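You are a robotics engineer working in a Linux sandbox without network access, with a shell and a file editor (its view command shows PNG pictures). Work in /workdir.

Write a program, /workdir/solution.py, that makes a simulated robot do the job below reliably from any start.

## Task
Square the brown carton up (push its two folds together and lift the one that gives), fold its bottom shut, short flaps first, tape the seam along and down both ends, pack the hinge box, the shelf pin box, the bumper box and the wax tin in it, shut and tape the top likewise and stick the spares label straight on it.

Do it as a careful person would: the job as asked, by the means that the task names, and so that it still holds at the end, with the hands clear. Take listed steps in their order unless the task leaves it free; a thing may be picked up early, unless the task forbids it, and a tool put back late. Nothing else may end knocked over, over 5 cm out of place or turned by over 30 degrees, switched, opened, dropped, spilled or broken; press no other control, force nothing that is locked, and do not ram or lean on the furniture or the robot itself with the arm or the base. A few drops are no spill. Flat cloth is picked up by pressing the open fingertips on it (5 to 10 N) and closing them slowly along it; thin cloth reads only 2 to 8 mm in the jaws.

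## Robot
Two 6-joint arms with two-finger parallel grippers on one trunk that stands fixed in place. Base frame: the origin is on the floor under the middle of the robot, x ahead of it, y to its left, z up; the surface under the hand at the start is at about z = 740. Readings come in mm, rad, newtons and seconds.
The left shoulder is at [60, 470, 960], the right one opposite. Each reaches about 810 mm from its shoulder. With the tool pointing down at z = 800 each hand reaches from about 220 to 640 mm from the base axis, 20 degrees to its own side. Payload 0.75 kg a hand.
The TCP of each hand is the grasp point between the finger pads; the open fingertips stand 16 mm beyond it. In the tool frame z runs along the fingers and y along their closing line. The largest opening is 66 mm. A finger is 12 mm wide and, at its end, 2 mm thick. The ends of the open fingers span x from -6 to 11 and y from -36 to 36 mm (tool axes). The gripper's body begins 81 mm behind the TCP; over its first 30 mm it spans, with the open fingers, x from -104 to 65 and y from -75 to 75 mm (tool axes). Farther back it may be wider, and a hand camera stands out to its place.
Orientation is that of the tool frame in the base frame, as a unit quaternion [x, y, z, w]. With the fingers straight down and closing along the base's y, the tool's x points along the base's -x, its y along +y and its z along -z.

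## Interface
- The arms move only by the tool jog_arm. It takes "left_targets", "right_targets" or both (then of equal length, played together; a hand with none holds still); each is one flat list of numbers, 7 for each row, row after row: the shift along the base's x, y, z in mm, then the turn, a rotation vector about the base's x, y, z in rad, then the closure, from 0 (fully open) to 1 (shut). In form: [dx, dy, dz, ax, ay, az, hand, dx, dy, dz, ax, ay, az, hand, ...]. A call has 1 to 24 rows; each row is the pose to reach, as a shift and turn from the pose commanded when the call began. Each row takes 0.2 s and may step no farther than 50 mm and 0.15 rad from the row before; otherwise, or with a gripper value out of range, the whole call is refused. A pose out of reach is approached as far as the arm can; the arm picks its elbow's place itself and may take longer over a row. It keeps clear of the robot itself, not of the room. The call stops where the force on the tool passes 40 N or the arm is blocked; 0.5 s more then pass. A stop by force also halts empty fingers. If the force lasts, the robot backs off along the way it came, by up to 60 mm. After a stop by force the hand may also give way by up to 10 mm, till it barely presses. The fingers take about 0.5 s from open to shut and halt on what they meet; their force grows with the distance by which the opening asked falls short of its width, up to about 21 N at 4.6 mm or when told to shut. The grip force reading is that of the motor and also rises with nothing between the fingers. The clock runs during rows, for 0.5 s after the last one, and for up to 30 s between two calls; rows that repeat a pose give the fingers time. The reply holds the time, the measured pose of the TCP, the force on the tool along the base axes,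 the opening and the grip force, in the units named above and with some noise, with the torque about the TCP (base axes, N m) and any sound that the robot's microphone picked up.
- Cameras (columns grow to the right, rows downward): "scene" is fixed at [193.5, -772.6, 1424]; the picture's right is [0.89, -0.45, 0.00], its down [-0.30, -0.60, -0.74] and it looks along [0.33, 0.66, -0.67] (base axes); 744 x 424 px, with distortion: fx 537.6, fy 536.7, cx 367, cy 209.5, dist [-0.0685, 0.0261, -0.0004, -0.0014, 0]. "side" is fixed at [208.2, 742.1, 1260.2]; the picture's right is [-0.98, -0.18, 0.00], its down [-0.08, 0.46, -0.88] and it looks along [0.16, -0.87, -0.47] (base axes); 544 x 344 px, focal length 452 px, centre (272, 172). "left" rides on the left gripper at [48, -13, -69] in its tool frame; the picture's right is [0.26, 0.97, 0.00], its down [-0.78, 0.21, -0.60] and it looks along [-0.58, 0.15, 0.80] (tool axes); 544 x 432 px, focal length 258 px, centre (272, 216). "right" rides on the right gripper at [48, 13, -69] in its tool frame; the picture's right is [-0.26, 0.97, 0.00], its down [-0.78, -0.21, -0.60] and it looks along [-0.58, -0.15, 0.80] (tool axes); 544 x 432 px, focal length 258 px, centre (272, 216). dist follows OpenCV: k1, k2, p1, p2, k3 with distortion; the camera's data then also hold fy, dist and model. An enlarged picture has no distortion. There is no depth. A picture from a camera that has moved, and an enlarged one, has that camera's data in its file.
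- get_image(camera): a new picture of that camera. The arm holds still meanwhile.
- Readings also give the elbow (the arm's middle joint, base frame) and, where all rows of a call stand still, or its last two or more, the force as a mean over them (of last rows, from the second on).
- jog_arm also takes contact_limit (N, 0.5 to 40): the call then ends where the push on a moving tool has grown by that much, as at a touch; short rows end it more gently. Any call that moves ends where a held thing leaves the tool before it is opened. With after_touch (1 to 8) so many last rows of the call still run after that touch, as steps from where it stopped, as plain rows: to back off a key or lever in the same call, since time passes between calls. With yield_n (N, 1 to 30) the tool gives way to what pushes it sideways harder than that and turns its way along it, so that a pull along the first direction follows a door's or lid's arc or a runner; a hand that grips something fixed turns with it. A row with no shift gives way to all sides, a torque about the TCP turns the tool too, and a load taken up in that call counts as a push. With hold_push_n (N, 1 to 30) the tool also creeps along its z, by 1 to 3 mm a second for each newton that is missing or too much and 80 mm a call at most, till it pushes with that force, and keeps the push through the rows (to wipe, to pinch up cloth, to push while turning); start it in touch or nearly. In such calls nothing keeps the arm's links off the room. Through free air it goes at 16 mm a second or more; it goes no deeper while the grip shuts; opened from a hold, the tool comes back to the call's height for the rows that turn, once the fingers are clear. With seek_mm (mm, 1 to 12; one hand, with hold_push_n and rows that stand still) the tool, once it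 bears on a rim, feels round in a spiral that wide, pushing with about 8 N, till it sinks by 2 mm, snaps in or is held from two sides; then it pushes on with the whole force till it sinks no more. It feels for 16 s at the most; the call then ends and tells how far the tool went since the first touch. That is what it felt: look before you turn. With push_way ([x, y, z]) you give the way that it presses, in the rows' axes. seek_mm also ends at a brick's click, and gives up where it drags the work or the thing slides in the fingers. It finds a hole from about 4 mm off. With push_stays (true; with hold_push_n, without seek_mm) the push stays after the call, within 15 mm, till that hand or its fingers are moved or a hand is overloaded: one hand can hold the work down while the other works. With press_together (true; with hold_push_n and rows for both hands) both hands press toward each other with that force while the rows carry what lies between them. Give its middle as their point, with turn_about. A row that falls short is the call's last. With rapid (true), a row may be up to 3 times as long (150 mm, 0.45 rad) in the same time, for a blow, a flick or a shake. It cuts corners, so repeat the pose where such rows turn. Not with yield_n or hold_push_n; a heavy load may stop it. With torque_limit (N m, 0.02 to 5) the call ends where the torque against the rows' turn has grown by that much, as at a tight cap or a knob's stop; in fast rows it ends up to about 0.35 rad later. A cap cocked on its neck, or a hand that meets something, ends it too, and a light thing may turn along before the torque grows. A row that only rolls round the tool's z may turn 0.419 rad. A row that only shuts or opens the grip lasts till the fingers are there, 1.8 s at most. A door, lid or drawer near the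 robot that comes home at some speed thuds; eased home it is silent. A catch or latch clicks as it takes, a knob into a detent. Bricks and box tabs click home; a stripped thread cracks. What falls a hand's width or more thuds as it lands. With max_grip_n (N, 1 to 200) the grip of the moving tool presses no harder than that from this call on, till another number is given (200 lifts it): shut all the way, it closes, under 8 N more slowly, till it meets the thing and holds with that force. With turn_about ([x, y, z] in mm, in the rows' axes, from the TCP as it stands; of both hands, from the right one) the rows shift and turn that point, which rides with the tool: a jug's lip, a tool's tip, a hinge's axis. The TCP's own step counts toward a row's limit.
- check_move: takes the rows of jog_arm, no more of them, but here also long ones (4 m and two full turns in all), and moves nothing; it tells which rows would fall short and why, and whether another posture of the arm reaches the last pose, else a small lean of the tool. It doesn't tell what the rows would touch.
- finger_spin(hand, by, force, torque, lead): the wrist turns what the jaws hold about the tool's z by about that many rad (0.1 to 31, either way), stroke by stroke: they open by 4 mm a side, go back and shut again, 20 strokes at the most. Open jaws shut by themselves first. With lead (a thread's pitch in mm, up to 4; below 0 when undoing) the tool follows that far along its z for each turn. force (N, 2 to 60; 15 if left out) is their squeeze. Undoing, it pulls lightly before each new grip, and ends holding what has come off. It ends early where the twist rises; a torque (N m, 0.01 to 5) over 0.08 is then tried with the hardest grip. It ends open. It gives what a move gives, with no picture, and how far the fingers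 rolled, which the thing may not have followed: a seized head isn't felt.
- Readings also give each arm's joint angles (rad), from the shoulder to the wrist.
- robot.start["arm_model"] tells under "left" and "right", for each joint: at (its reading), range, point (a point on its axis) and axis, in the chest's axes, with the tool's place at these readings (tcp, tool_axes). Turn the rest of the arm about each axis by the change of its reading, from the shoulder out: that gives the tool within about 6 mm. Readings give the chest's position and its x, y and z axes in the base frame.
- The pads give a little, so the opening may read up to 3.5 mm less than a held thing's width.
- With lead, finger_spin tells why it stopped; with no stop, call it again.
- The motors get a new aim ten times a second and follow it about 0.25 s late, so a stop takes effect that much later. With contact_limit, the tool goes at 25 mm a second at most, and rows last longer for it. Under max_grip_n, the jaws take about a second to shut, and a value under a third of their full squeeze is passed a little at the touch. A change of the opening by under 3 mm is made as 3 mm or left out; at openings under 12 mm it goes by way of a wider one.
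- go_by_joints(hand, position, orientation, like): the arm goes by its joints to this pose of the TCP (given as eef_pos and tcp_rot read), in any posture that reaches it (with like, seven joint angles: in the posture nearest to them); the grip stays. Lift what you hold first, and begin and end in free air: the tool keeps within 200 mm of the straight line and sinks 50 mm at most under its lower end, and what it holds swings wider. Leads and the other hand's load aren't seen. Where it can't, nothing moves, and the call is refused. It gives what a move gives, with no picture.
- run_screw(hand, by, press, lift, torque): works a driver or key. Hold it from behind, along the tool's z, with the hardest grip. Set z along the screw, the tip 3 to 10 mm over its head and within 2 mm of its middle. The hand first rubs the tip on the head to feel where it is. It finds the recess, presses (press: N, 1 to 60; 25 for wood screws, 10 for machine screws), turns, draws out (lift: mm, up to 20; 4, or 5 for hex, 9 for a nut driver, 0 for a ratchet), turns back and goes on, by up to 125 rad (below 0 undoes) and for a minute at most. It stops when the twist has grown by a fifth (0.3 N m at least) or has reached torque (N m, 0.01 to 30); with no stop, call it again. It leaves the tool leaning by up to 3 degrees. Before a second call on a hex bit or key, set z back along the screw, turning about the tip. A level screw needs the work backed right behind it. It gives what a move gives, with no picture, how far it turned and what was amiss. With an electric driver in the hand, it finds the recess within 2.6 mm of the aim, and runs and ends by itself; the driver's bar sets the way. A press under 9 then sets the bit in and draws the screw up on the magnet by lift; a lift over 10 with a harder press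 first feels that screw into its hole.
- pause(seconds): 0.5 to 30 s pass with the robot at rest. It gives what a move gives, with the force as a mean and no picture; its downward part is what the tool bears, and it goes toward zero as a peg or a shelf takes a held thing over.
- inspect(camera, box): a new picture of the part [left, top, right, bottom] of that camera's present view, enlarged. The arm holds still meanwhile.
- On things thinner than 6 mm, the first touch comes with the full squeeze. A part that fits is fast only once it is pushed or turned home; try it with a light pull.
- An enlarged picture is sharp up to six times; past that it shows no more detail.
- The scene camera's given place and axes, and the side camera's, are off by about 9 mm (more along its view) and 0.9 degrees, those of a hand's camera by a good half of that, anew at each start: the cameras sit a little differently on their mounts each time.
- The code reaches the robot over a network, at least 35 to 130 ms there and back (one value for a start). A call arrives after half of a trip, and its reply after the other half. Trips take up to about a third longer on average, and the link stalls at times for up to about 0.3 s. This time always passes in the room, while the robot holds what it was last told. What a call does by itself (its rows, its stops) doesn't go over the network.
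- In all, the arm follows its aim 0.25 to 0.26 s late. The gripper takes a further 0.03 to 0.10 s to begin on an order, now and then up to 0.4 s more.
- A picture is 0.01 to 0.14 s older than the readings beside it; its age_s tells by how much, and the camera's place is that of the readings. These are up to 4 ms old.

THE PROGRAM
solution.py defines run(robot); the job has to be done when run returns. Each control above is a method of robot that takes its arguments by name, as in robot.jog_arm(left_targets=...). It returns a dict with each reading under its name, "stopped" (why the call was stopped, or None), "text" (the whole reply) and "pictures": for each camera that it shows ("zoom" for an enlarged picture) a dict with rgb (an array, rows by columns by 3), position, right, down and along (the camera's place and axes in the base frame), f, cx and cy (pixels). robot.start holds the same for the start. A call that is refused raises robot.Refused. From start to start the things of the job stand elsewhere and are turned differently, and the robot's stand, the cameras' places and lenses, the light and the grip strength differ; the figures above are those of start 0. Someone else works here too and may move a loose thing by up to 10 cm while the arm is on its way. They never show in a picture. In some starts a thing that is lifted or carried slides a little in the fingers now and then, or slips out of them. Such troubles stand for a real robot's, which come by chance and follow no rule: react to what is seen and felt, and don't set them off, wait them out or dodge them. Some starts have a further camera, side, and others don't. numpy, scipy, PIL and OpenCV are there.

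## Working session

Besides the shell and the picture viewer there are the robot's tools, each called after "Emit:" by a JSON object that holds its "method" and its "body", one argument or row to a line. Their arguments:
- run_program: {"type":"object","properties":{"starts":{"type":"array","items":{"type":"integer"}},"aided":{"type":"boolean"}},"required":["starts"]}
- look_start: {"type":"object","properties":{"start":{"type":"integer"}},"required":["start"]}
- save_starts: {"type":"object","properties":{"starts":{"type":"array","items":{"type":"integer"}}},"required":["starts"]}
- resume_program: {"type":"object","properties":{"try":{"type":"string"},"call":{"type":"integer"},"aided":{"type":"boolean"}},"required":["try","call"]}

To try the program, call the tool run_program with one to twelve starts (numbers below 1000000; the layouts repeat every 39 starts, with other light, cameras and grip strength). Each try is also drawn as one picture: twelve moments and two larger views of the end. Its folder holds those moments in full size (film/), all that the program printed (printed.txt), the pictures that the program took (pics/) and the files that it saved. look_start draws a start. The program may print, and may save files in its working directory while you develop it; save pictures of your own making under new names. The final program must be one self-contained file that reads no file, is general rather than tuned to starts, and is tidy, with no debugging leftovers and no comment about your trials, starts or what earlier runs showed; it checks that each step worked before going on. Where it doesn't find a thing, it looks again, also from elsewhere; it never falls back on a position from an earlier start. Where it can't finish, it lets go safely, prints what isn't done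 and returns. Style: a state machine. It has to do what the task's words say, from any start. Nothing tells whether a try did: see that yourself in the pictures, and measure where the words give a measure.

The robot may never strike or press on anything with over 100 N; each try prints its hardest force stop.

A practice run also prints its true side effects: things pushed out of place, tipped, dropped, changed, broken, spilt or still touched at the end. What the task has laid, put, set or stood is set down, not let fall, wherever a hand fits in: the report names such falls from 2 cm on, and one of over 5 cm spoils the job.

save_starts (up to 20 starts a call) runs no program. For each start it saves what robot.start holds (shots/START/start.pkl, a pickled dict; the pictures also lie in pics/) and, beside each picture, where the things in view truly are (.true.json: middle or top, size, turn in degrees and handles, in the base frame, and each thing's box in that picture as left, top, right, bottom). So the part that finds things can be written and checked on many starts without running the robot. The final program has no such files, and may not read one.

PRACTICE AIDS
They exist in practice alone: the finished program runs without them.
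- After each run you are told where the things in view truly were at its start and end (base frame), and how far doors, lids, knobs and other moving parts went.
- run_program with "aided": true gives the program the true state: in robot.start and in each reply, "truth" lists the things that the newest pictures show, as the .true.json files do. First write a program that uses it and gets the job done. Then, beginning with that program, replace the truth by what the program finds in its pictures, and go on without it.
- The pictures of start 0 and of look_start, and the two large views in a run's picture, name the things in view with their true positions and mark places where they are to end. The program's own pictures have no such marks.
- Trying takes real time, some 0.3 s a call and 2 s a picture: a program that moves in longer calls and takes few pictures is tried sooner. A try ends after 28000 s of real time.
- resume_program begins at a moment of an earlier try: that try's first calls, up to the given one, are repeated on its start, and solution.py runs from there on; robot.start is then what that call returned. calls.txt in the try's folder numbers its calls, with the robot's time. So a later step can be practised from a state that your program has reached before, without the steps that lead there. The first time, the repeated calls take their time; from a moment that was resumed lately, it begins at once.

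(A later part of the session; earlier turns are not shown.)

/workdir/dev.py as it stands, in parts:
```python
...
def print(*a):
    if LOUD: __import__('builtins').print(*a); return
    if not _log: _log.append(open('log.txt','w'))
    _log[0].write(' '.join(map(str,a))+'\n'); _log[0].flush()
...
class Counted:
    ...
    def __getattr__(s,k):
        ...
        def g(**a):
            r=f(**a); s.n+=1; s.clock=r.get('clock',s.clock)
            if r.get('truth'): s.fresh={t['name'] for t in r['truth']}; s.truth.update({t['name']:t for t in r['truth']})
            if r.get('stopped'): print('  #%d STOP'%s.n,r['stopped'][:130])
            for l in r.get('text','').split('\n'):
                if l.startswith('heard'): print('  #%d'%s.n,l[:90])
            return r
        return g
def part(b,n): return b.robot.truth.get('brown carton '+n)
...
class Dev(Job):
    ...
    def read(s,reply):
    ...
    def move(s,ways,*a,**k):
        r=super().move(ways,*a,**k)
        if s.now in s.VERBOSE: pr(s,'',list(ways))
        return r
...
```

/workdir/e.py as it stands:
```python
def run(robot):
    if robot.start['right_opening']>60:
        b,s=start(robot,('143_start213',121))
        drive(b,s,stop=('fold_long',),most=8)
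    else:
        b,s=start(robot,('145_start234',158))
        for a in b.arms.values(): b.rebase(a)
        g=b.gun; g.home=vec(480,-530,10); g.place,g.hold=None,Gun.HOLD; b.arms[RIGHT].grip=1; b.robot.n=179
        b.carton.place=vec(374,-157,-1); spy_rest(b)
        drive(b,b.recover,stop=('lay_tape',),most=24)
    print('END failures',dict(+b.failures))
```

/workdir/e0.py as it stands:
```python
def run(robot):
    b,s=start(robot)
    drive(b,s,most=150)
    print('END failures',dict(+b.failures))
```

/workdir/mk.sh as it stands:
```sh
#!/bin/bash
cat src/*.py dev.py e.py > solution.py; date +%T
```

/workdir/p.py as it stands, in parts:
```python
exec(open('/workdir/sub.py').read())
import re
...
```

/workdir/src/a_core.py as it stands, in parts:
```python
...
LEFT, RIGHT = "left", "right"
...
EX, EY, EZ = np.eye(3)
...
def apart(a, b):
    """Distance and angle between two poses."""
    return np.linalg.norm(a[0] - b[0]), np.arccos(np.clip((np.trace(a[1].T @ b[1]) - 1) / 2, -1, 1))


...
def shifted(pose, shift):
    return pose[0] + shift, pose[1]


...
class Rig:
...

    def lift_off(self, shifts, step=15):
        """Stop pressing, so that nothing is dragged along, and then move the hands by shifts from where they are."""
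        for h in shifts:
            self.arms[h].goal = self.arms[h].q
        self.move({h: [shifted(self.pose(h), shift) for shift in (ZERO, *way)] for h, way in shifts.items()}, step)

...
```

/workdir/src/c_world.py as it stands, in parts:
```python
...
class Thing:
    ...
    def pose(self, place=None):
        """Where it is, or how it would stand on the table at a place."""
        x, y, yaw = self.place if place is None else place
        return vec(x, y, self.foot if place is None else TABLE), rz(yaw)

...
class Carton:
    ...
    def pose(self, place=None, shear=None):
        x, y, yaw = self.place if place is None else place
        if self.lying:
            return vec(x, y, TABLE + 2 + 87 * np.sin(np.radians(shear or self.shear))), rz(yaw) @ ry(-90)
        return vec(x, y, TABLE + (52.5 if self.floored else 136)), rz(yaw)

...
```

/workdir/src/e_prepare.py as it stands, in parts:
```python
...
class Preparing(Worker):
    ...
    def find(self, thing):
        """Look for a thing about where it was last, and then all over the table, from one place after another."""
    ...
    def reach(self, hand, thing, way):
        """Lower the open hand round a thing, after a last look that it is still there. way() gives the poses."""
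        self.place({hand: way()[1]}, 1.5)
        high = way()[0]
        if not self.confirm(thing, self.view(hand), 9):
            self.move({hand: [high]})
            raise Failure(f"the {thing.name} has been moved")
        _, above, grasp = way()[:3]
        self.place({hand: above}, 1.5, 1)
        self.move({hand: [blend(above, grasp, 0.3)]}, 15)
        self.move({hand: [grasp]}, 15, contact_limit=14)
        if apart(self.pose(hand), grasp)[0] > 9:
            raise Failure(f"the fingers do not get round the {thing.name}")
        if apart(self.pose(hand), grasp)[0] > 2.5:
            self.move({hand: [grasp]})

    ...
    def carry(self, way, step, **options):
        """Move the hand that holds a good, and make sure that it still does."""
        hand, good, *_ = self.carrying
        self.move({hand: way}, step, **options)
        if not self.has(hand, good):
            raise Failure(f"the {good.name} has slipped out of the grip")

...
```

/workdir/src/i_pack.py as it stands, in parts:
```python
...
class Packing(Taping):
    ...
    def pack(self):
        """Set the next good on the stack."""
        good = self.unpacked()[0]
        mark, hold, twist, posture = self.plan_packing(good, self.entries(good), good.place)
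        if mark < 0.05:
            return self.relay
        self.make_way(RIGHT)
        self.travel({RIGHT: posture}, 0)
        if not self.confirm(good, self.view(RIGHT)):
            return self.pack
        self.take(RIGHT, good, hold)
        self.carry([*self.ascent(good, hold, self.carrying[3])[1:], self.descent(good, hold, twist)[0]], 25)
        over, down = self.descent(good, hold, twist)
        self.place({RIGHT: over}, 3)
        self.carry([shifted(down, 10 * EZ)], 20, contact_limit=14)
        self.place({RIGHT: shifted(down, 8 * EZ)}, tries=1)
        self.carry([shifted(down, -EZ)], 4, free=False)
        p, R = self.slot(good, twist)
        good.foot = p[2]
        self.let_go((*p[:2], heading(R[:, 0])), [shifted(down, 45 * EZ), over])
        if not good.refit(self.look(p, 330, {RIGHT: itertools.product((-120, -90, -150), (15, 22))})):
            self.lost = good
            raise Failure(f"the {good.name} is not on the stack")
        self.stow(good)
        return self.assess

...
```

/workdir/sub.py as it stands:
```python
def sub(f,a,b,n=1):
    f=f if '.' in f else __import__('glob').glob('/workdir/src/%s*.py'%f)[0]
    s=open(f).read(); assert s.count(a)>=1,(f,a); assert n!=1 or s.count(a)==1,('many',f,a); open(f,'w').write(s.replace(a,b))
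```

View /workdir/v/a.png

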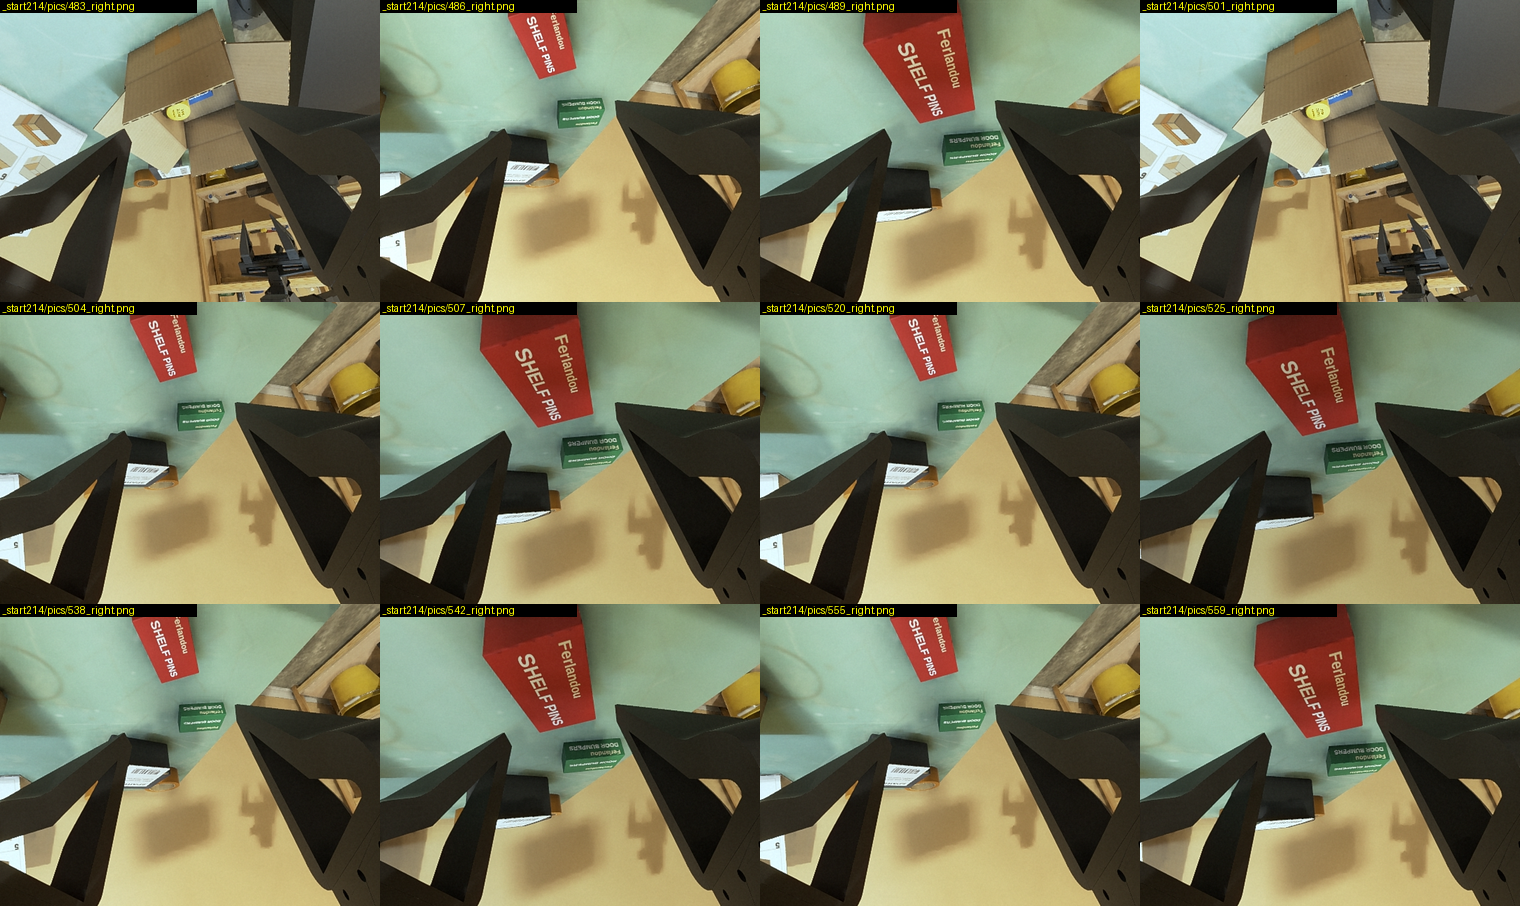

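```bash
cd /workdir && python3 - <<'EOF'
exec(open('/workdir/sub.py').read())
sub('a_','''    def lift_off(self, shifts, step=15):''','''    def feel(self, hand, goal, step):
        """Move to a goal, unless the hand touches something. The joints' friction can pass for a touch, so that must come twice."""
        for last in (False, False, True):
            before = self.pose(hand)
            try:
                return self.move({hand: [goal]}, step, contact_limit=14)
            except Stopped as stop:
                if last or "force" not in str(stop) or apart(before, self.pose(hand))[0] < 4:
                    raise

    def lift_off(self, shifts, step=15):''')
sub('e_','''        self.move({hand: [grasp]}, 15, contact_limit=14)
''','''        self.feel(hand, grasp, 15)
''')
sub('i_','''        self.carry([shifted(down, 10 * EZ)], 20, contact_limit=14)
''','''        self.feel(RIGHT, shifted(down, 10 * EZ), 20)
''')
sub('dev.py','''                if l.startswith('heard'): print('  #%d'%s.n,l[:90])
''','''                if l.startswith('heard'): print('  #%d'%s.n,l[:90])
                if 'out of reach' in l: print('  #%d OOR'%s.n,l[:5],l[l.find(':'):][:130])
''')
EOF
grep -n "contact_limit" src/*.py; cp e0.py e.py; ./mk.sh; python3 dry.py 0,7 -q 2>&1 | tail -5
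```

```text
src/a_core.py:366:                return self.move({hand: [goal]}, step, contact_limit=14)
03:39:29
     flat [ 399. -187.    9.] move [0. 0. 0.] station [ 379. -150.]
     square 0.98 (-10, 0, 1, (0, 25))
     square 0.96 (-10, 0, 1, (0, 25))
     pack shelf pin box 0.95 [0.5, 0.31, 0.5, 0.31, 0.48] pitch 17
The carton is packed, taped and labelled; the label is 0 degrees off the seam.
```

Emit:
{"method": "run_program", "body": {
  "starts": [214,236,237,238,239,240,242,243,244,245,246,247],
  "aided": true
}}

```text
start 214: the program ran to its end; ended at 1485 s after 771 calls; force stops 0; side effects: none; picture: runs/148_start214/film.png
truly, at the start (base frame, mm): hinge box middle [474.0, 45.0, 760.0], turned -76.0 degrees; brown carton inside top [447.0, -175.0, 828.0], turned -105.0 degrees; shelf pin box middle [359.0, 86.0, 755.0], turned 35.0 degrees; bumper box middle [460.0, 224.0, 752.0], turned -77.0 degrees; wax tin middle [359.0, 214.0, 757.0], turned -110.0 degrees; spares label middle [582.0, 127.0, 815.0], turned -107.0 degrees; brown carton left bottom flap middle [412.0, -129.0, 749.0], turned to 0.0 degrees (shut 90.0, open 0.0); label feeder middle [607.0, 120.0, 777.0], turned -107.0 degrees; brown carton front bottom flap middle [399.0, -162.0, 742.0], turned to 0.0 degrees (shut 90.0, open 0.0); brown carton left wall middle [499.0, -153.0, 749.0], turned to 2.0 degrees (shut 90.0, open 0.0); brown carton back bottom flap middle [354.0, -326.0, 752.0], turned to 0.0 degrees (shut 90.0, open 0.0); brown carton right bottom flap middle [349.0, -361.0, 745.0], turned to -0.0 degrees (shut 90.0, open 0.0); brown carton back wall middle [445.0, -351.0, 752.0], turned to 178.0 degrees (shut 90.0, open 0.0);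 brown carton left top flap middle [586.0, -177.0, 749.0], turned to 0.0 degrees (shut 90.0, open 0.0)
truly, at the end (base frame, mm): brown carton middle [465.0, -158.0, 792.0], turned -89.0 degrees; hinge box middle [363.0, -158.0, 763.0], turned 1.0 degrees; brown carton inside top [378.0, -160.0, 748.0], turned -89.0 degrees; shelf pin box middle [399.0, -159.0, 798.0], turned 2.0 degrees; bumper box middle [400.0, -158.0, 826.0], turned 2.0 degrees; wax tin middle [328.0, -160.0, 800.0], turned 71.0 degrees; spares label middle [334.0, -150.0, 845.0], turned -179.0 degrees; brown carton right top flap middle [382.0, -236.0, 837.0], turned to 92.8 degrees (shut 90.0, open 0.0); brown carton right wall middle [381.0, -279.0, 792.0], turned to 91.9 degrees (shut 90.0, open 0.0); red tape gun middle [548.0, -604.0, 769.0], turned 24.0 degrees; brown carton front top flap middle [422.0, -159.0, 843.0], turned to 90.3 degrees (shut 90.0, open 0.0); brown carton back top flap middle [335.0, -155.0, 843.0], turned to 90.3 degrees (shut 90.0, open 0.0); brown carton right bottom flap middle [382.0, -236.0, 745.0], turned to 89.7 degrees (shut 90.0, open 0.0)
truly, parts that move: brown carton left bottom flap turns from 90 (shut) to 0 (open) degrees: 0 at the start, 0 to 153.1 on the way, 89.7 at the end; brown carton front bottom flap turns from 90 (shut) to 0 (open) degrees: 0 at the start, 0 to 90.4 on the way, 90 at the end; brown carton left wall turns from 90 (shut) to 0 (open) degrees: 2 at the start, 2 to 135 on the way, 91.9 at the end; brown carton back bottom flap turns from 90 (shut) to 0 (open) degrees: 0 at the start, 0 to 90.4 on the way, 90 at the end; brown carton right bottom flap turns from 90 (shut) to 0 (open) degrees: -0 at the start, -0 to 152.7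 on the way, 89.7 at the end; brown carton back wall turns from 90 (shut) to 0 (open) degrees: 178 at the start, 45 to 178 on the way, 88.1 at the end; brown carton left top flap turns from 90 (shut) to 0 (open) degrees: 0 at the start, 0 to 151.5 on the way, 92.1 at the end; brown carton right wall turns from 90 (shut) to 0 (open) degrees: 2 at the start, 2 to 135 on the way, 91.9 at the end

start 236: the program ran to its end; ended at 1099 s after 556 calls; force stops 0; side effects: none; picture: runs/148_start236/film.png
truly, at the start (base frame, mm): brown carton middle [419.0, -139.0, 742.0], turned -77.0 degrees; hinge box middle [356.0, 101.0, 760.0], turned -36.0 degrees; brown carton inside top [376.0, -149.0, 828.0], turned -77.0 degrees; shelf pin box middle [408.0, 271.0, 755.0], turned -176.0 degrees; bumper box middle [515.0, 187.0, 752.0], turned 70.0 degrees; wax tin middle [481.0, 90.0, 757.0], turned 81.0 degrees; spares label middle [640.0, 169.0, 815.0], turned -120.0 degrees; brown carton front bottom flap middle [327.0, -160.0, 742.0], turned to 0.0 degrees (shut 90.0, open 0.0); brown carton left bottom flap middle [324.0, -124.0, 749.0], turned to 0.0 degrees (shut 90.0, open 0.0); brown carton left wall middle [411.0, -105.0, 749.0], turned to 2.0 degrees (shut 90.0, open 0.0); brown carton back bottom flap middle [364.0, -325.0, 752.0], turned to 0.0 degrees (shut 90.0, open 0.0); brown carton back wall middle [456.0, -305.0, 752.0], turned to 178.0 degrees (shut 90.0, open 0.0); brown carton right bottom flap middle [376.0, -359.0, 745.0], turned to -0.0 degrees (shut 90.0, open 0.0); brown carton left top flap middle [499.0, -85.0, 749.0], turned to 0.0 degrees (shut 90.0, open 0.0); brown carton right wall middle [464.0, -339.0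, 745.0], turned to 2.0 degrees (shut 90.0, open 0.0); brown carton front top flap middle [511.0, -119.0, 742.0], turned to 0.0 degrees (shut 90.0, open 0.0)
truly, at the end (base frame, mm): brown carton middle [294.0, -159.0, 792.0], turned 94.0 degrees; hinge box middle [397.0, -151.0, 764.0], turned 4.0 degrees; brown carton inside top [381.0, -153.0, 748.0], turned 94.0 degrees; shelf pin box middle [361.0, -155.0, 799.0], turned 4.0 degrees; bumper box middle [360.0, -156.0, 826.0], turned 4.0 degrees; wax tin middle [428.0, -150.0, 801.0], turned 85.0 degrees; spares label middle [640.0, 169.0, 815.0], turned -120.0 degrees; brown carton left top flap middle [386.0, -232.0, 837.0], turned to 93.0 degrees (shut 90.0, open 0.0); brown carton left wall middle [389.0, -276.0, 792.0], turned to 90.5 degrees (shut 90.0, open 0.0); red tape gun middle [506.0, -487.0, 769.0], turned -11.0 degrees; brown carton front top flap middle [262.0, -161.0, 872.0], turned to -47.4 degrees (shut 90.0, open 0.0); brown carton back top flap middle [499.0, -147.0, 872.0], turned to -47.4 degrees (shut 90.0, open 0.0); packing tape roll middle [460.0, -693.0, 764.0], turned 90.0 degrees; brown carton left bottom flap middle [386.0, -232.0, 746.0], turned to 89.9 degrees (shut 90.0, open 0.0)
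truly, parts that move: brown carton front bottom flap turns from 90 (shut) to 0 (open) degrees: 0 at the start, 0 to 90.4 on the way, 90.2 at the end; brown carton left bottom flap turns from 90 (shut) to 0 (open) degrees: 0 at the start, 0 to 152.5 on the way, 89.9 at the end; brown carton left wall turns from 90 (shut) to 0 (open) degrees: 2 at the start, 2 to 135 on the way, 90.5 at the end; brown carton back bottom flap turns from 90 (shut) to 0 (open) degrees: 0 at the start, -2.4 to 90.4 on the way, 90.2 at the end; brown carton back wall turns from 90 (shut) to 0 (open) degrees: 178 at the start, 45 to 178 on the way, 89.5 at the end; brown carton right bottom flap turns from 90 (shut) to 0 (open) degrees: -0 at the start, -0 to 151.9 on the way, 89.9 at the end; brown carton left top flap turns from 90 (shut) to 0 (open) degrees: 0 at the start, 0 to 152.4 on the way, 93 at the end; brown carton right wall turns from 90 (shut) to 0 (open) degrees: 2 at the start, 2 to 135 on the way, 90.5 at the end

start 237: the program ran to its end; ended at 1517 s after 819 calls; force stops 0; side effects: none; picture: runs/148_start237/film.png
truly, at the start (base frame, mm): brown carton middle [421.0, -256.0, 742.0], turned -76.0 degrees; hinge box middle [329.0, -60.0, 760.0], turned -24.0 degrees; brown carton inside top [378.0, -267.0, 828.0], turned -76.0 degrees; shelf pin box middle [424.0, 85.0, 755.0], turned -63.0 degrees; bumper box middle [295.0, 124.0, 752.0], turned 116.0 degrees; wax tin middle [443.0, -11.0, 757.0], turned -98.0 degrees; spares label middle [537.0, 77.0, 815.0], turned -98.0 degrees; label feeder middle [563.0, 73.0, 777.0], turned -98.0 degrees; brown carton left wall middle [413.0, -222.0, 749.0], turned to 2.0 degrees (shut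 90.0, open 0.0); brown carton left bottom flap middle [326.0, -244.0, 749.0], turned to 0.0 degrees (shut 90.0, open 0.0); brown carton left top flap middle [500.0, -199.0, 749.0], turned to 0.0 degrees (shut 90.0, open 0.0); brown carton front bottom flap middle [331.0, -279.0, 742.0], turned to 0.0 degrees (shut 90.0, open 0.0); brown carton front top flap middle [512.0, -233.0, 742.0], turned to 0.0 degrees (shut 90.0, open 0.0); brown carton back bottom flap middle [373.0, -444.0, 752.0], turned to 0.0 degrees (shut 90.0, open 0.0); brown carton back wall middle [464.0, -420.0, 752.0], turned to 178.0 degrees (shut 90.0, open 0.0); brown carton back top flap middle [554.0, -397.0, 752.0], turned to 0.0 degrees (shut 90.0, open 0.0)
truly, at the end (base frame, mm): brown carton middle [439.0, -154.0, 792.0], turned -89.0 degrees; hinge box middle [339.0, -155.0, 763.0], turned -179.0 degrees; shelf pin box middle [378.0, -154.0, 798.0], turned 2.0 degrees; bumper box middle [376.0, -153.0, 826.0], turned -178.0 degrees; wax tin middle [304.0, -159.0, 800.0], turned 83.0 degrees; spares label middle [310.0, -146.0, 845.0], turned -179.0 degrees; brown carton right top flap middle [354.0, -233.0, 837.0], turned to 92.8 degrees (shut 90.0, open 0.0); brown carton right wall middle [354.0, -276.0, 792.0], turned to 90.9 degrees (shut 90.0, open 0.0); red tape gun middle [443.0, -618.0, 769.0], turned 2.0 degrees; brown carton front top flap middle [396.0, -155.0, 843.0], turned to 90.3 degrees (shut 90.0, open 0.0); brown carton back top flap middle [308.0, -153.0, 843.0], turned to 90.4 degrees (shut 90.0, open 0.0)
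truly, parts that move: brown carton left wall turns from 90 (shut) to 0 (open) degrees: 2 at the start, 2 to 135 on the way, 90.9 at the end; brown carton left bottom flap turns from 90 (shut) to 0 (open) degrees: 0 at the start, 0 to 153.4 on the way, 89.7 at the end; brown carton left top flap turns from 90 (shut) to 0 (open) degrees: 0 at the start, 0 to 152.4 on the way, 92.7 at the end; brown carton front bottom flap turns from 90 (shut) to 0 (open) degrees: 0 at the start, 0 to 90.4 on the way, 90 at the end; brown carton front top flap turns from 90 (shut) to 0 (open) degrees: 0 at the start, -79.4 to 90.4 on the way, 90.3 at the end; brown carton back bottom flap turns from 90 (shut) to 0 (open) degrees: 0 at the start, -2.2 to 90.4 on the way, 90 at the end; brown carton back wall turns from 90 (shut) to 0 (open) degrees: 178 at the start, 45 to 178 on the way, 89.1 at the end; brown carton back top flap turns from 90 (shut) to 0 (open) degrees: 0 at the start, -81.8 to 90.4 on the way, 90.4 at the end

start 238: the program ran to its end; ended at 1135 s after 595 calls; force stops 0; side effects: none; picture: runs/148_start238/film.png
truly, at the start (base frame, mm): brown carton middle [498.0, -150.0, 742.0], turned -116.0 degrees; hinge box middle [352.0, 81.0, 760.0], turned 19.0 degrees; brown carton inside top [458.0, -131.0, 828.0], turned -116.0 degrees; shelf pin box middle [338.0, 219.0, 755.0], turned 167.0 degrees; bumper box middle [474.0, 59.0, 752.0], turned -165.0 degrees; wax tin middle [491.0, 174.0, 757.0], turned 55.0 degrees; spares label middle [642.0, 91.0, 815.0], turned -99.0 degrees; brown carton front bottom flap middle [414.0, -109.0, 742.0], turned to 0.0 degrees (shut 90.0, open 0.0); brown carton left bottom flap middle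 [433.0, -79.0, 749.0], turned to 0.0 degrees (shut 90.0, open 0.0); brown carton back bottom flap middle [339.0, -262.0, 752.0], turned to 0.0 degrees (shut 90.0, open 0.0); brown carton right bottom flap middle [328.0, -295.0, 745.0], turned to -0.0 degrees (shut 90.0, open 0.0); brown carton left wall middle [514.0, -119.0, 749.0], turned to 2.0 degrees (shut 90.0, open 0.0); brown carton back wall middle [424.0, -303.0, 752.0], turned to 178.0 degrees (shut 90.0, open 0.0); brown carton right wall middle [408.0, -335.0, 745.0], turned to 2.0 degrees (shut 90.0, open 0.0); brown carton left top flap middle [595.0, -158.0, 749.0], turned to 0.0 degrees (shut 90.0, open 0.0); brown carton front top flap middle [583.0, -191.0, 742.0], turned to 0.0 degrees (shut 90.0, open 0.0)
truly, at the end (base frame, mm): brown carton middle [298.0, -164.0, 792.0], turned 93.0 degrees; hinge box middle [401.0, -160.0, 764.0], turned 3.0 degrees; brown carton inside top [385.0, -159.0, 748.0], turned 93.0 degrees; shelf pin box middle [359.0, -163.0, 799.0], turned -177.0 degrees; bumper box middle [363.0, -163.0, 826.0], turned -177.0 degrees; wax tin middle [434.0, -159.0, 801.0], turned 59.0 degrees; spares label middle [642.0, 91.0, 815.0], turned -99.0 degrees; brown carton left top flap middle [391.0, -241.0, 837.0], turned to 92.9 degrees (shut 90.0, open 0.0); brown carton left wall middle [391.0, -284.0, 792.0], turned to 92.0 degrees (shut 90.0, open 0.0); red tape gun middle [499.0, -549.0, 769.0], turned 11.0 degrees; brown carton front top flap middle [266.0, -165.0, 872.0], turned to -48.5 degrees (shut 90.0, open 0.0); brown carton back top flap middle [505.0, -159.0, 871.0], turned to -50.0 degrees (shut 90.0, open 0.0); brown carton left bottom flap middle [391.0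, -241.0, 746.0], turned to 89.9 degrees (shut 90.0, open 0.0); packing tape roll middle [460.0, -743.0, 764.0], turned 90.0 degrees
truly, parts that move: brown carton front bottom flap turns from 90 (shut) to 0 (open) degrees: 0 at the start, 0 to 90.3 on the way, 90.1 at the end; brown carton left bottom flap turns from 90 (shut) to 0 (open) degrees: 0 at the start, 0 to 151 on the way, 89.9 at the end; brown carton back bottom flap turns from 90 (shut) to 0 (open) degrees: 0 at the start, 0 to 90.3 on the way, 90.1 at the end; brown carton right bottom flap turns from 90 (shut) to 0 (open) degrees: -0 at the start, -0 to 153.1 on the way, 89.9 at the end; brown carton left wall turns from 90 (shut) to 0 (open) degrees: 2 at the start, 2 to 135 on the way, 92 at the end; brown carton back wall turns from 90 (shut) to 0 (open) degrees: 178 at the start, 45 to 178 on the way, 88 at the end; brown carton right wall turns from 90 (shut) to 0 (open) degrees: 2 at the start, 2 to 135 on the way, 92 at the end; brown carton left top flap turns from 90 (shut) to 0 (open) degrees: 0 at the start, 0 to 152.3 on the way, 92.9 at the end

start 239: the program ran to its end; ended at 1486 s after 746 calls; force stops 0; side effects: none; picture: runs/148_start239/film.png
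truly, at the start (base frame, mm): brown carton middle [437.0, -189.0, 742.0], turned -88.0 degrees; hinge box middle [329.0, -8.0, 760.0], turned -10.0 degrees; brown carton inside top [392.0, -190.0, 828.0], turned -88.0 degrees; shelf pin box middle [312.0, 135.0, 755.0], turned 136.0 degrees; bumper box middle [504.0, 182.0, 752.0], turned -126.0 degrees; wax tin middle [436.0, -1.0, 757.0], turned -110.0 degrees; spares label middle [589.0, 21.0, 815.0], turned -72.0 degrees; brown carton left bottom flap middle [346.0, -157.0, 749.0], turned to 0.0 degrees (shut 90.0, open 0.0); brown carton front bottom flap middle [343.0, -192.0, 742.0], turned to 0.0 degrees (shut 90.0, open 0.0); brown carton left wall middle [436.0, -154.0, 749.0], turned to 2.0 degrees (shut 90.0, open 0.0); label feeder middle [614.0, 29.0, 777.0], turned -72.0 degrees; brown carton back bottom flap middle [350.0, -362.0, 752.0], turned to 0.0 degrees (shut 90.0, open 0.0); brown carton left top flap middle [525.0, -150.0, 749.0], turned to 0.0 degrees (shut 90.0, open 0.0); brown carton front top flap middle [531.0, -185.0, 742.0], turned to 0.0 degrees (shut 90.0, open 0.0); brown carton back wall middle [444.0, -358.0, 752.0], turned to 178.0 degrees (shut 90.0, open 0.0); brown carton right bottom flap middle [355.0, -397.0, 745.0], turned to -0.0 degrees (shut 90.0, open 0.0)
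truly, at the end (base frame, mm): brown carton middle [335.0, -243.0, 792.0], turned 179.0 degrees; hinge box middle [340.0, -140.0, 763.0], turned 89.0 degrees; brown carton inside top [337.0, -157.0, 748.0], turned 179.0 degrees; shelf pin box middle [338.0, -180.0, 798.0], turned -91.0 degrees; bumper box middle [338.0, -179.0, 826.0], turned -90.0 degrees; wax tin middle [340.0, -110.0, 800.0], turned -123.0 degrees; spares label middle [373.0, -112.0, 845.0], turned -95.0 degrees; red tape gun middle [468.0, -593.0, 769.0], turned 9.0 degrees; brown carton front top flap middle [336.0, -200.0, 843.0], turned to 90.2 degrees (shut 90.0, open 0.0); brown carton left top flap middle [419.0, -156.0, 838.0], turned to 91.3 degrees (shut 90.0, open 0.0); brown carton right top flap middle [261.0, -157.0, 837.0], turned to 92.4 degrees (shut 90.0, open 0.0)
truly, parts that move: brown carton left bottom flap turns from 90 (shut) to 0 (open) degrees: 0 at the start, 0 to 153.1 on the way, 89.7 at the end; brown carton front bottom flap turns from 90 (shut) to 0 (open) degrees: 0 at the start, 0 to 90.4 on the way, 90 at the end; brown carton left wall turns from 90 (shut) to 0 (open) degrees: 2 at the start, 2 to 135 on the way, 92 at the end; brown carton back bottom flap turns from 90 (shut) to 0 (open) degrees: 0 at the start, -1.8 to 90.4 on the way, 90 at the end; brown carton left top flap turns from 90 (shut) to 0 (open) degrees: 0 at the start, 0 to 150.4 on the way, 91.3 at the end; brown carton front top flap turns from 90 (shut) to 0 (open) degrees: 0 at the start, -84.2 to 90.3 on the way, 90.2 at the end; brown carton back wall turns from 90 (shut) to 0 (open) degrees: 178 at the start, 45 to 178 on the way, 88 at the end; brown carton right bottom flap turns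 from 90 (shut) to 0 (open) degrees: -0 at the start, -0 to 153.4 on the way, 89.7 at the end

start 240: the program ran to its end; ended at 1385 s after 722 calls; force stops 0; side effects: none; picture: runs/148_start240/film.png
truly, at the start (base frame, mm): brown carton middle [400.0, -147.0, 742.0], turned -103.0 degrees; hinge box middle [345.0, 222.0, 760.0], turned 137.0 degrees; brown carton inside top [356.0, -137.0, 828.0], turned -103.0 degrees; shelf pin box middle [314.0, 57.0, 755.0], turned 118.0 degrees; bumper box middle [475.0, 213.0, 752.0], turned -5.0 degrees; wax tin middle [445.0, 51.0, 757.0], turned -3.0 degrees; spares label middle [596.0, 48.0, 815.0], turned -61.0 degrees; brown carton left bottom flap middle [320.0, -93.0, 749.0], turned to 0.0 degrees (shut 90.0, open 0.0); brown carton front bottom flap middle [308.0, -126.0, 742.0], turned to 0.0 degrees (shut 90.0, open 0.0); brown carton left wall middle [408.0, -113.0, 749.0], turned to 2.0 degrees (shut 90.0, open 0.0); brown carton back bottom flap middle [270.0, -292.0, 752.0], turned to 0.0 degrees (shut 90.0, open 0.0); brown carton left top flap middle [495.0, -133.0, 749.0], turned to 0.0 degrees (shut 90.0, open 0.0); brown carton back wall middle [362.0, -313.0, 752.0], turned to 178.0 degrees (shut 90.0, open 0.0); brown carton front top flap middle [491.0, -168.0, 742.0], turned to 0.0 degrees (shut 90.0, open 0.0); brown carton right bottom flap middle [266.0, -327.0, 745.0], turned to -0.0 degrees (shut 90.0, open 0.0); brown carton right wall middle [354.0, -347.0, 745.0], turned to 2.0 degrees (shut 90.0, open 0.0)
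truly, at the end (base frame, mm): brown carton middle [338.0, -246.0, 792.0], turned 179.0 degrees; hinge box middle [343.0, -144.0, 763.0], turned -91.0 degrees; brown carton inside top [340.0, -159.0, 748.0], turned 179.0 degrees; shelf pin box middle [342.0, -186.0, 798.0], turned 88.0 degrees; bumper box middle [343.0, -177.0, 826.0], turned 89.0 degrees; wax tin middle [344.0, -111.0, 800.0], turned 83.0 degrees; spares label middle [375.0, -115.0, 845.0], turned -96.0 degrees; red tape gun middle [495.0, -555.0, 769.0], turned 5.0 degrees; brown carton front top flap middle [339.0, -202.0, 843.0], turned to 90.1 degrees (shut 90.0, open 0.0); brown carton left top flap middle [421.0, -159.0, 838.0], turned to 91.7 degrees (shut 90.0, open 0.0); brown carton right top flap middle [264.0, -158.0, 837.0], turned to 93.0 degrees (shut 90.0, open 0.0); packing tape roll middle [410.0, -743.0, 764.0], turned 90.0 degrees; brown carton back top flap middle [347.0, -115.0, 843.0], turned to 90.3 degrees (shut 90.0, open 0.0)
truly, parts that move: brown carton left bottom flap turns from 90 (shut) to 0 (open) degrees: 0 at the start, 0 to 153.4 on the way, 89.7 at the end; brown carton front bottom flap turns from 90 (shut) to 0 (open) degrees: 0 at the start, 0 to 90.3 on the way, 90 at the end; brown carton left wall turns from 90 (shut) to 0 (open) degrees: 2 at the start, 2 to 135 on the way, 92 at the end; brown carton back bottom flap turns from 90 (shut) to 0 (open) degrees: 0 at the start, -2.7 to 90.4 on the way, 90 at the end; brown carton left top flap turns from 90 (shut) to 0 (open) degrees: 0 at the start, 0 to 150.8 on the way, 91.7 at the end; brown carton back wall turns from 90 (shut) to 0 (open) degrees: 178 at the start, 45 to 178 on the way, 88 at the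 end; brown carton front top flap turns from 90 (shut) to 0 (open) degrees: 0 at the start, -81 to 90.4 on the way, 90.1 at the end; brown carton right bottom flap turns from 90 (shut) to 0 (open) degrees: -0 at the start, -0 to 151 on the way, 89.7 at the end

start 242: the program ran to its end; ended at 1485 s after 807 calls; force stops 0; side effects: none; picture: runs/148_start242/film.png
truly, at the start (base frame, mm): brown carton middle [553.0, -231.0, 742.0], turned -113.0 degrees; hinge box middle [398.0, -48.0, 760.0], turned 176.0 degrees; brown carton inside top [512.0, -213.0, 828.0], turned -113.0 degrees; shelf pin box middle [375.0, 139.0, 755.0], turned -36.0 degrees; bumper box middle [507.0, 23.0, 752.0], turned -101.0 degrees; wax tin middle [485.0, 138.0, 757.0], turned -115.0 degrees; spares label middle [614.0, 63.0, 815.0], turned -92.0 degrees; brown carton back bottom flap middle [399.0, -350.0, 752.0], turned to 0.0 degrees (shut 90.0, open 0.0); brown carton front bottom flap middle [467.0, -194.0, 742.0], turned to 0.0 degrees (shut 90.0, open 0.0); brown carton left bottom flap middle [484.0, -163.0, 749.0], turned to 0.0 degrees (shut 90.0, open 0.0); brown carton right bottom flap middle [389.0, -384.0, 745.0], turned to -0.0 degrees (shut 90.0, open 0.0); brown carton back wall middle [485.0, -387.0, 752.0], turned to 178.0 degrees (shut 90.0, open 0.0); brown carton left wall middle [567.0, -199.0, 749.0], turned to 2.0 degrees (shut 90.0, open 0.0); brown carton right wall middle [471.0, -420.0, 745.0], turned to 2.0 degrees (shut 90.0, open 0.0); brown carton back top flap middle [571.0, -424.0, 752.0], turned to 0.0 degrees (shut 90.0, open 0.0); brown carton front top flap middle [639.0, -269.0, 742.0], turned to 0.0 degrees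 (shut 90.0, open 0.0)
truly, at the end (base frame, mm): brown carton middle [466.0, -161.0, 792.0], turned -89.0 degrees; hinge box middle [364.0, -160.0, 763.0], turned 1.0 degrees; brown carton inside top [379.0, -163.0, 748.0], turned -89.0 degrees; shelf pin box middle [398.0, -159.0, 798.0], turned 1.0 degrees; bumper box middle [402.0, -158.0, 826.0], turned 1.0 degrees; wax tin middle [331.0, -160.0, 800.0], turned 65.0 degrees; spares label middle [335.0, -153.0, 845.0], turned -179.0 degrees; brown carton right top flap middle [382.0, -239.0, 837.0], turned to 92.8 degrees (shut 90.0, open 0.0); brown carton right wall middle [381.0, -282.0, 792.0], turned to 92.0 degrees (shut 90.0, open 0.0); red tape gun middle [459.0, -641.0, 769.0], turned 5.0 degrees; brown carton front top flap middle [423.0, -162.0, 843.0], turned to 90.3 degrees (shut 90.0, open 0.0); brown carton back top flap middle [335.0, -158.0, 843.0], turned to 90.3 degrees (shut 90.0, open 0.0)
truly, parts that move: brown carton back bottom flap turns from 90 (shut) to 0 (open) degrees: 0 at the start, 0 to 90.4 on the way, 90 at the end; brown carton front bottom flap turns from 90 (shut) to 0 (open) degrees: 0 at the start, 0 to 90.4 on the way, 90 at the end; brown carton left bottom flap turns from 90 (shut) to 0 (open) degrees: 0 at the start, 0 to 153.5 on the way, 89.7 at the end; brown carton right bottom flap turns from 90 (shut) to 0 (open) degrees: -0 at the start, -0 to 153 on the way, 89.7 at the end; brown carton back wall turns from 90 (shut) to 0 (open) degrees: 178 at the start, 45 to 178 on the way, 88 at the end; brown carton left wall turns from 90 (shut) to 0 (open) degrees: 2 at the start, 2 to 135 on the way, 92 at the end; brown carton right wall turns from 90 (shut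) to 0 (open) degrees: 2 at the start, 2 to 135 on the way, 92 at the end; brown carton back top flap turns from 90 (shut) to 0 (open) degrees: 0 at the start, -79 to 90.4 on the way, 90.3 at the end

start 243: the program ran to its end; ended at 1341 s after 668 calls; force stops 0; side effects: none; picture: runs/148_start243/film.png
truly, at the start (base frame, mm): brown carton middle [370.0, -57.0, 742.0], turned -92.0 degrees; hinge box middle [299.0, 151.0, 760.0], turned 73.0 degrees; brown carton inside top [326.0, -56.0, 828.0], turned -92.0 degrees; shelf pin box middle [344.0, 371.0, 755.0], turned 46.0 degrees; bumper box middle [437.0, 284.0, 752.0], turned -11.0 degrees; wax tin middle [427.0, 185.0, 757.0], turned 128.0 degrees; spares label middle [579.0, 198.0, 815.0], turned -79.0 degrees; brown carton left bottom flap middle [281.0, -19.0, 749.0], turned to 0.0 degrees (shut 90.0, open 0.0); brown carton front bottom flap middle [276.0, -54.0, 742.0], turned to 0.0 degrees (shut 90.0, open 0.0); brown carton left wall middle [371.0, -22.0, 749.0], turned to 2.0 degrees (shut 90.0, open 0.0); brown carton back bottom flap middle [271.0, -224.0, 752.0], turned to 0.0 degrees (shut 90.0, open 0.0); brown carton left top flap middle [461.0, -25.0, 749.0], turned to 0.0 degrees (shut 90.0, open 0.0); brown carton front top flap middle [464.0, -60.0, 742.0], turned to 0.0 degrees (shut 90.0, open 0.0); brown carton back wall middle [364.0, -227.0, 752.0], turned to 178.0 degrees (shut 90.0, open 0.0); label feeder middle [605.0, 203.0, 777.0], turned -79.0 degrees; brown carton right bottom flap middle [273.0, -259.0, 745.0], turned to -0.0 degrees (shut 90.0, open 0.0)
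truly, at the end (base frame, mm): brown carton middle [433.0, -158.0, 792.0], turned -89.0 degrees; hinge box middle [331.0, -160.0, 763.0], turned -179.0 degrees; brown carton inside top [346.0, -159.0, 748.0], turned -89.0 degrees; shelf pin box middle [369.0, -155.0, 798.0], turned -179.0 degrees; bumper box middle [365.0, -157.0, 826.0], turned 1.0 degrees; wax tin middle [294.0, -159.0, 800.0], turned -50.0 degrees; spares label middle [304.0, -151.0, 845.0], turned -179.0 degrees; brown carton right top flap middle [349.0, -235.0, 837.0], turned to 93.1 degrees (shut 90.0, open 0.0); red tape gun middle [465.0, -425.0, 769.0], turned 18.0 degrees; brown carton right wall middle [348.0, -278.0, 792.0], turned to 92.0 degrees (shut 90.0, open 0.0); packing tape roll middle [410.0, -643.0, 764.0], turned 90.0 degrees; brown carton front top flap middle [390.0, -159.0, 843.0], turned to 90.3 degrees (shut 90.0, open 0.0); brown carton back top flap middle [303.0, -154.0, 843.0], turned to 90.3 degrees (shut 90.0, open 0.0)
truly, parts that move: brown carton left bottom flap turns from 90 (shut) to 0 (open) degrees: 0 at the start, 0 to 153.5 on the way, 89.7 at the end; brown carton front bottom flap turns from 90 (shut) to 0 (open) degrees: 0 at the start, 0 to 90.3 on the way, 90 at the end; brown carton left wall turns from 90 (shut) to 0 (open) degrees: 2 at the start, 2 to 135 on the way, 92 at the end; brown carton back bottom flap turns from 90 (shut) to 0 (open) degrees: 0 at the start, -2.4 to 90.4 on the way, 90 at the end; brown carton left top flap turns from 90 (shut) to 0 (open) degrees: 0 at the start, 0 to 151 on the way, 91.9 at the end; brown carton front top flap turns from 90 (shut) to 0 (open) degrees: 0 at the start, -82.2 to 90.4 on the way,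 90.3 at the end; brown carton back wall turns from 90 (shut) to 0 (open) degrees: 178 at the start, 45 to 178 on the way, 88 at the end; brown carton right bottom flap turns from 90 (shut) to 0 (open) degrees: -0 at the start, -0 to 152.8 on the way, 89.7 at the end

start 244: the program ran to its end; ended at 1365 s after 693 calls; force stops 0; side effects: none; picture: runs/148_start244/film.png
truly, at the start (base frame, mm): brown carton middle [431.0, -185.0, 742.0], turned -89.0 degrees; hinge box middle [499.0, 276.0, 760.0], turned 163.0 degrees; brown carton inside top [386.0, -186.0, 828.0], turned -89.0 degrees; shelf pin box middle [463.0, 3.0, 755.0], turned 120.0 degrees; bumper box middle [390.0, 119.0, 752.0], turned 35.0 degrees; wax tin middle [290.0, 21.0, 757.0], turned -2.0 degrees; spares label middle [597.0, 64.0, 815.0], turned -87.0 degrees; brown carton back wall middle [434.0, -355.0, 752.0], turned to 178.0 degrees (shut 90.0, open 0.0); brown carton back top flap middle [528.0, -354.0, 752.0], turned to 0.0 degrees (shut 90.0, open 0.0); brown carton right wall middle [434.0, -390.0, 745.0], turned to 2.0 degrees (shut 90.0, open 0.0); brown carton back bottom flap middle [340.0, -357.0, 752.0], turned to 0.0 degrees (shut 90.0, open 0.0); brown carton right top flap middle [524.0, -389.0, 745.0], turned to -0.0 degrees (shut 90.0, open 0.0); brown carton right bottom flap middle [344.0, -392.0, 745.0], turned to -0.0 degrees (shut 90.0, open 0.0); brown carton front top flap middle [525.0, -184.0, 742.0], turned to 0.0 degrees (shut 90.0, open 0.0); brown carton left wall middle [430.0, -150.0, 749.0], turned to 2.0 degrees (shut 90.0, open 0.0); brown carton front bottom flap middle [337.0, -187.0, 742.0], turned to 0.0 degrees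 (shut 90.0, open 0.0)
truly, at the end (base frame, mm): brown carton middle [436.0, -156.0, 792.0], turned -89.0 degrees; hinge box middle [335.0, -156.0, 763.0], turned 1.0 degrees; brown carton inside top [349.0, -158.0, 748.0], turned -89.0 degrees; shelf pin box middle [372.0, -155.0, 798.0], turned -179.0 degrees; bumper box middle [370.0, -154.0, 826.0], turned -179.0 degrees; wax tin middle [301.0, -156.0, 800.0], turned 119.0 degrees; spares label middle [307.0, -150.0, 845.0], turned -179.0 degrees; brown carton right top flap middle [353.0, -234.0, 837.0], turned to 93.0 degrees (shut 90.0, open 0.0); brown carton right wall middle [352.0, -277.0, 792.0], turned to 92.0 degrees (shut 90.0, open 0.0); red tape gun middle [501.0, -589.0, 769.0], turned -7.0 degrees; brown carton front top flap middle [393.0, -157.0, 843.0], turned to 90.3 degrees (shut 90.0, open 0.0); brown carton back top flap middle [306.0, -153.0, 843.0], turned to 90.3 degrees (shut 90.0, open 0.0); brown carton right bottom flap middle [353.0, -234.0, 745.0], turned to 89.7 degrees (shut 90.0, open 0.0); packing tape roll middle [410.0, -743.0, 764.0], turned 90.0 degrees
truly, parts that move: brown carton back wall turns from 90 (shut) to 0 (open) degrees: 178 at the start, 45 to 178 on the way, 88 at the end; brown carton back top flap turns from 90 (shut) to 0 (open) degrees: 0 at the start, -82.5 to 90.4 on the way, 90.3 at the end; brown carton right wall turns from 90 (shut) to 0 (open) degrees: 2 at the start, 2 to 135 on the way, 92 at the end; brown carton back bottom flap turns from 90 (shut) to 0 (open) degrees: 0 at the start, -3.1 to 90.3 on the way, 90 at the end; brown carton right top flap turns from 90 (shut) to 0 (open) degrees: -0 at the start, -0 to 152.9 on the way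, 93 at the end; brown carton right bottom flap turns from 90 (shut) to 0 (open) degrees: -0 at the start, -0 to 152 on the way, 89.7 at the end; brown carton front top flap turns from 90 (shut) to 0 (open) degrees: 0 at the start, -83.4 to 90.4 on the way, 90.3 at the end; brown carton left wall turns from 90 (shut) to 0 (open) degrees: 2 at the start, 2 to 135 on the way, 92 at the end

start 245: the program ran to its end; ended at 1564 s after 805 calls; force stops 0; side effects: none; picture: runs/148_start245/film.png
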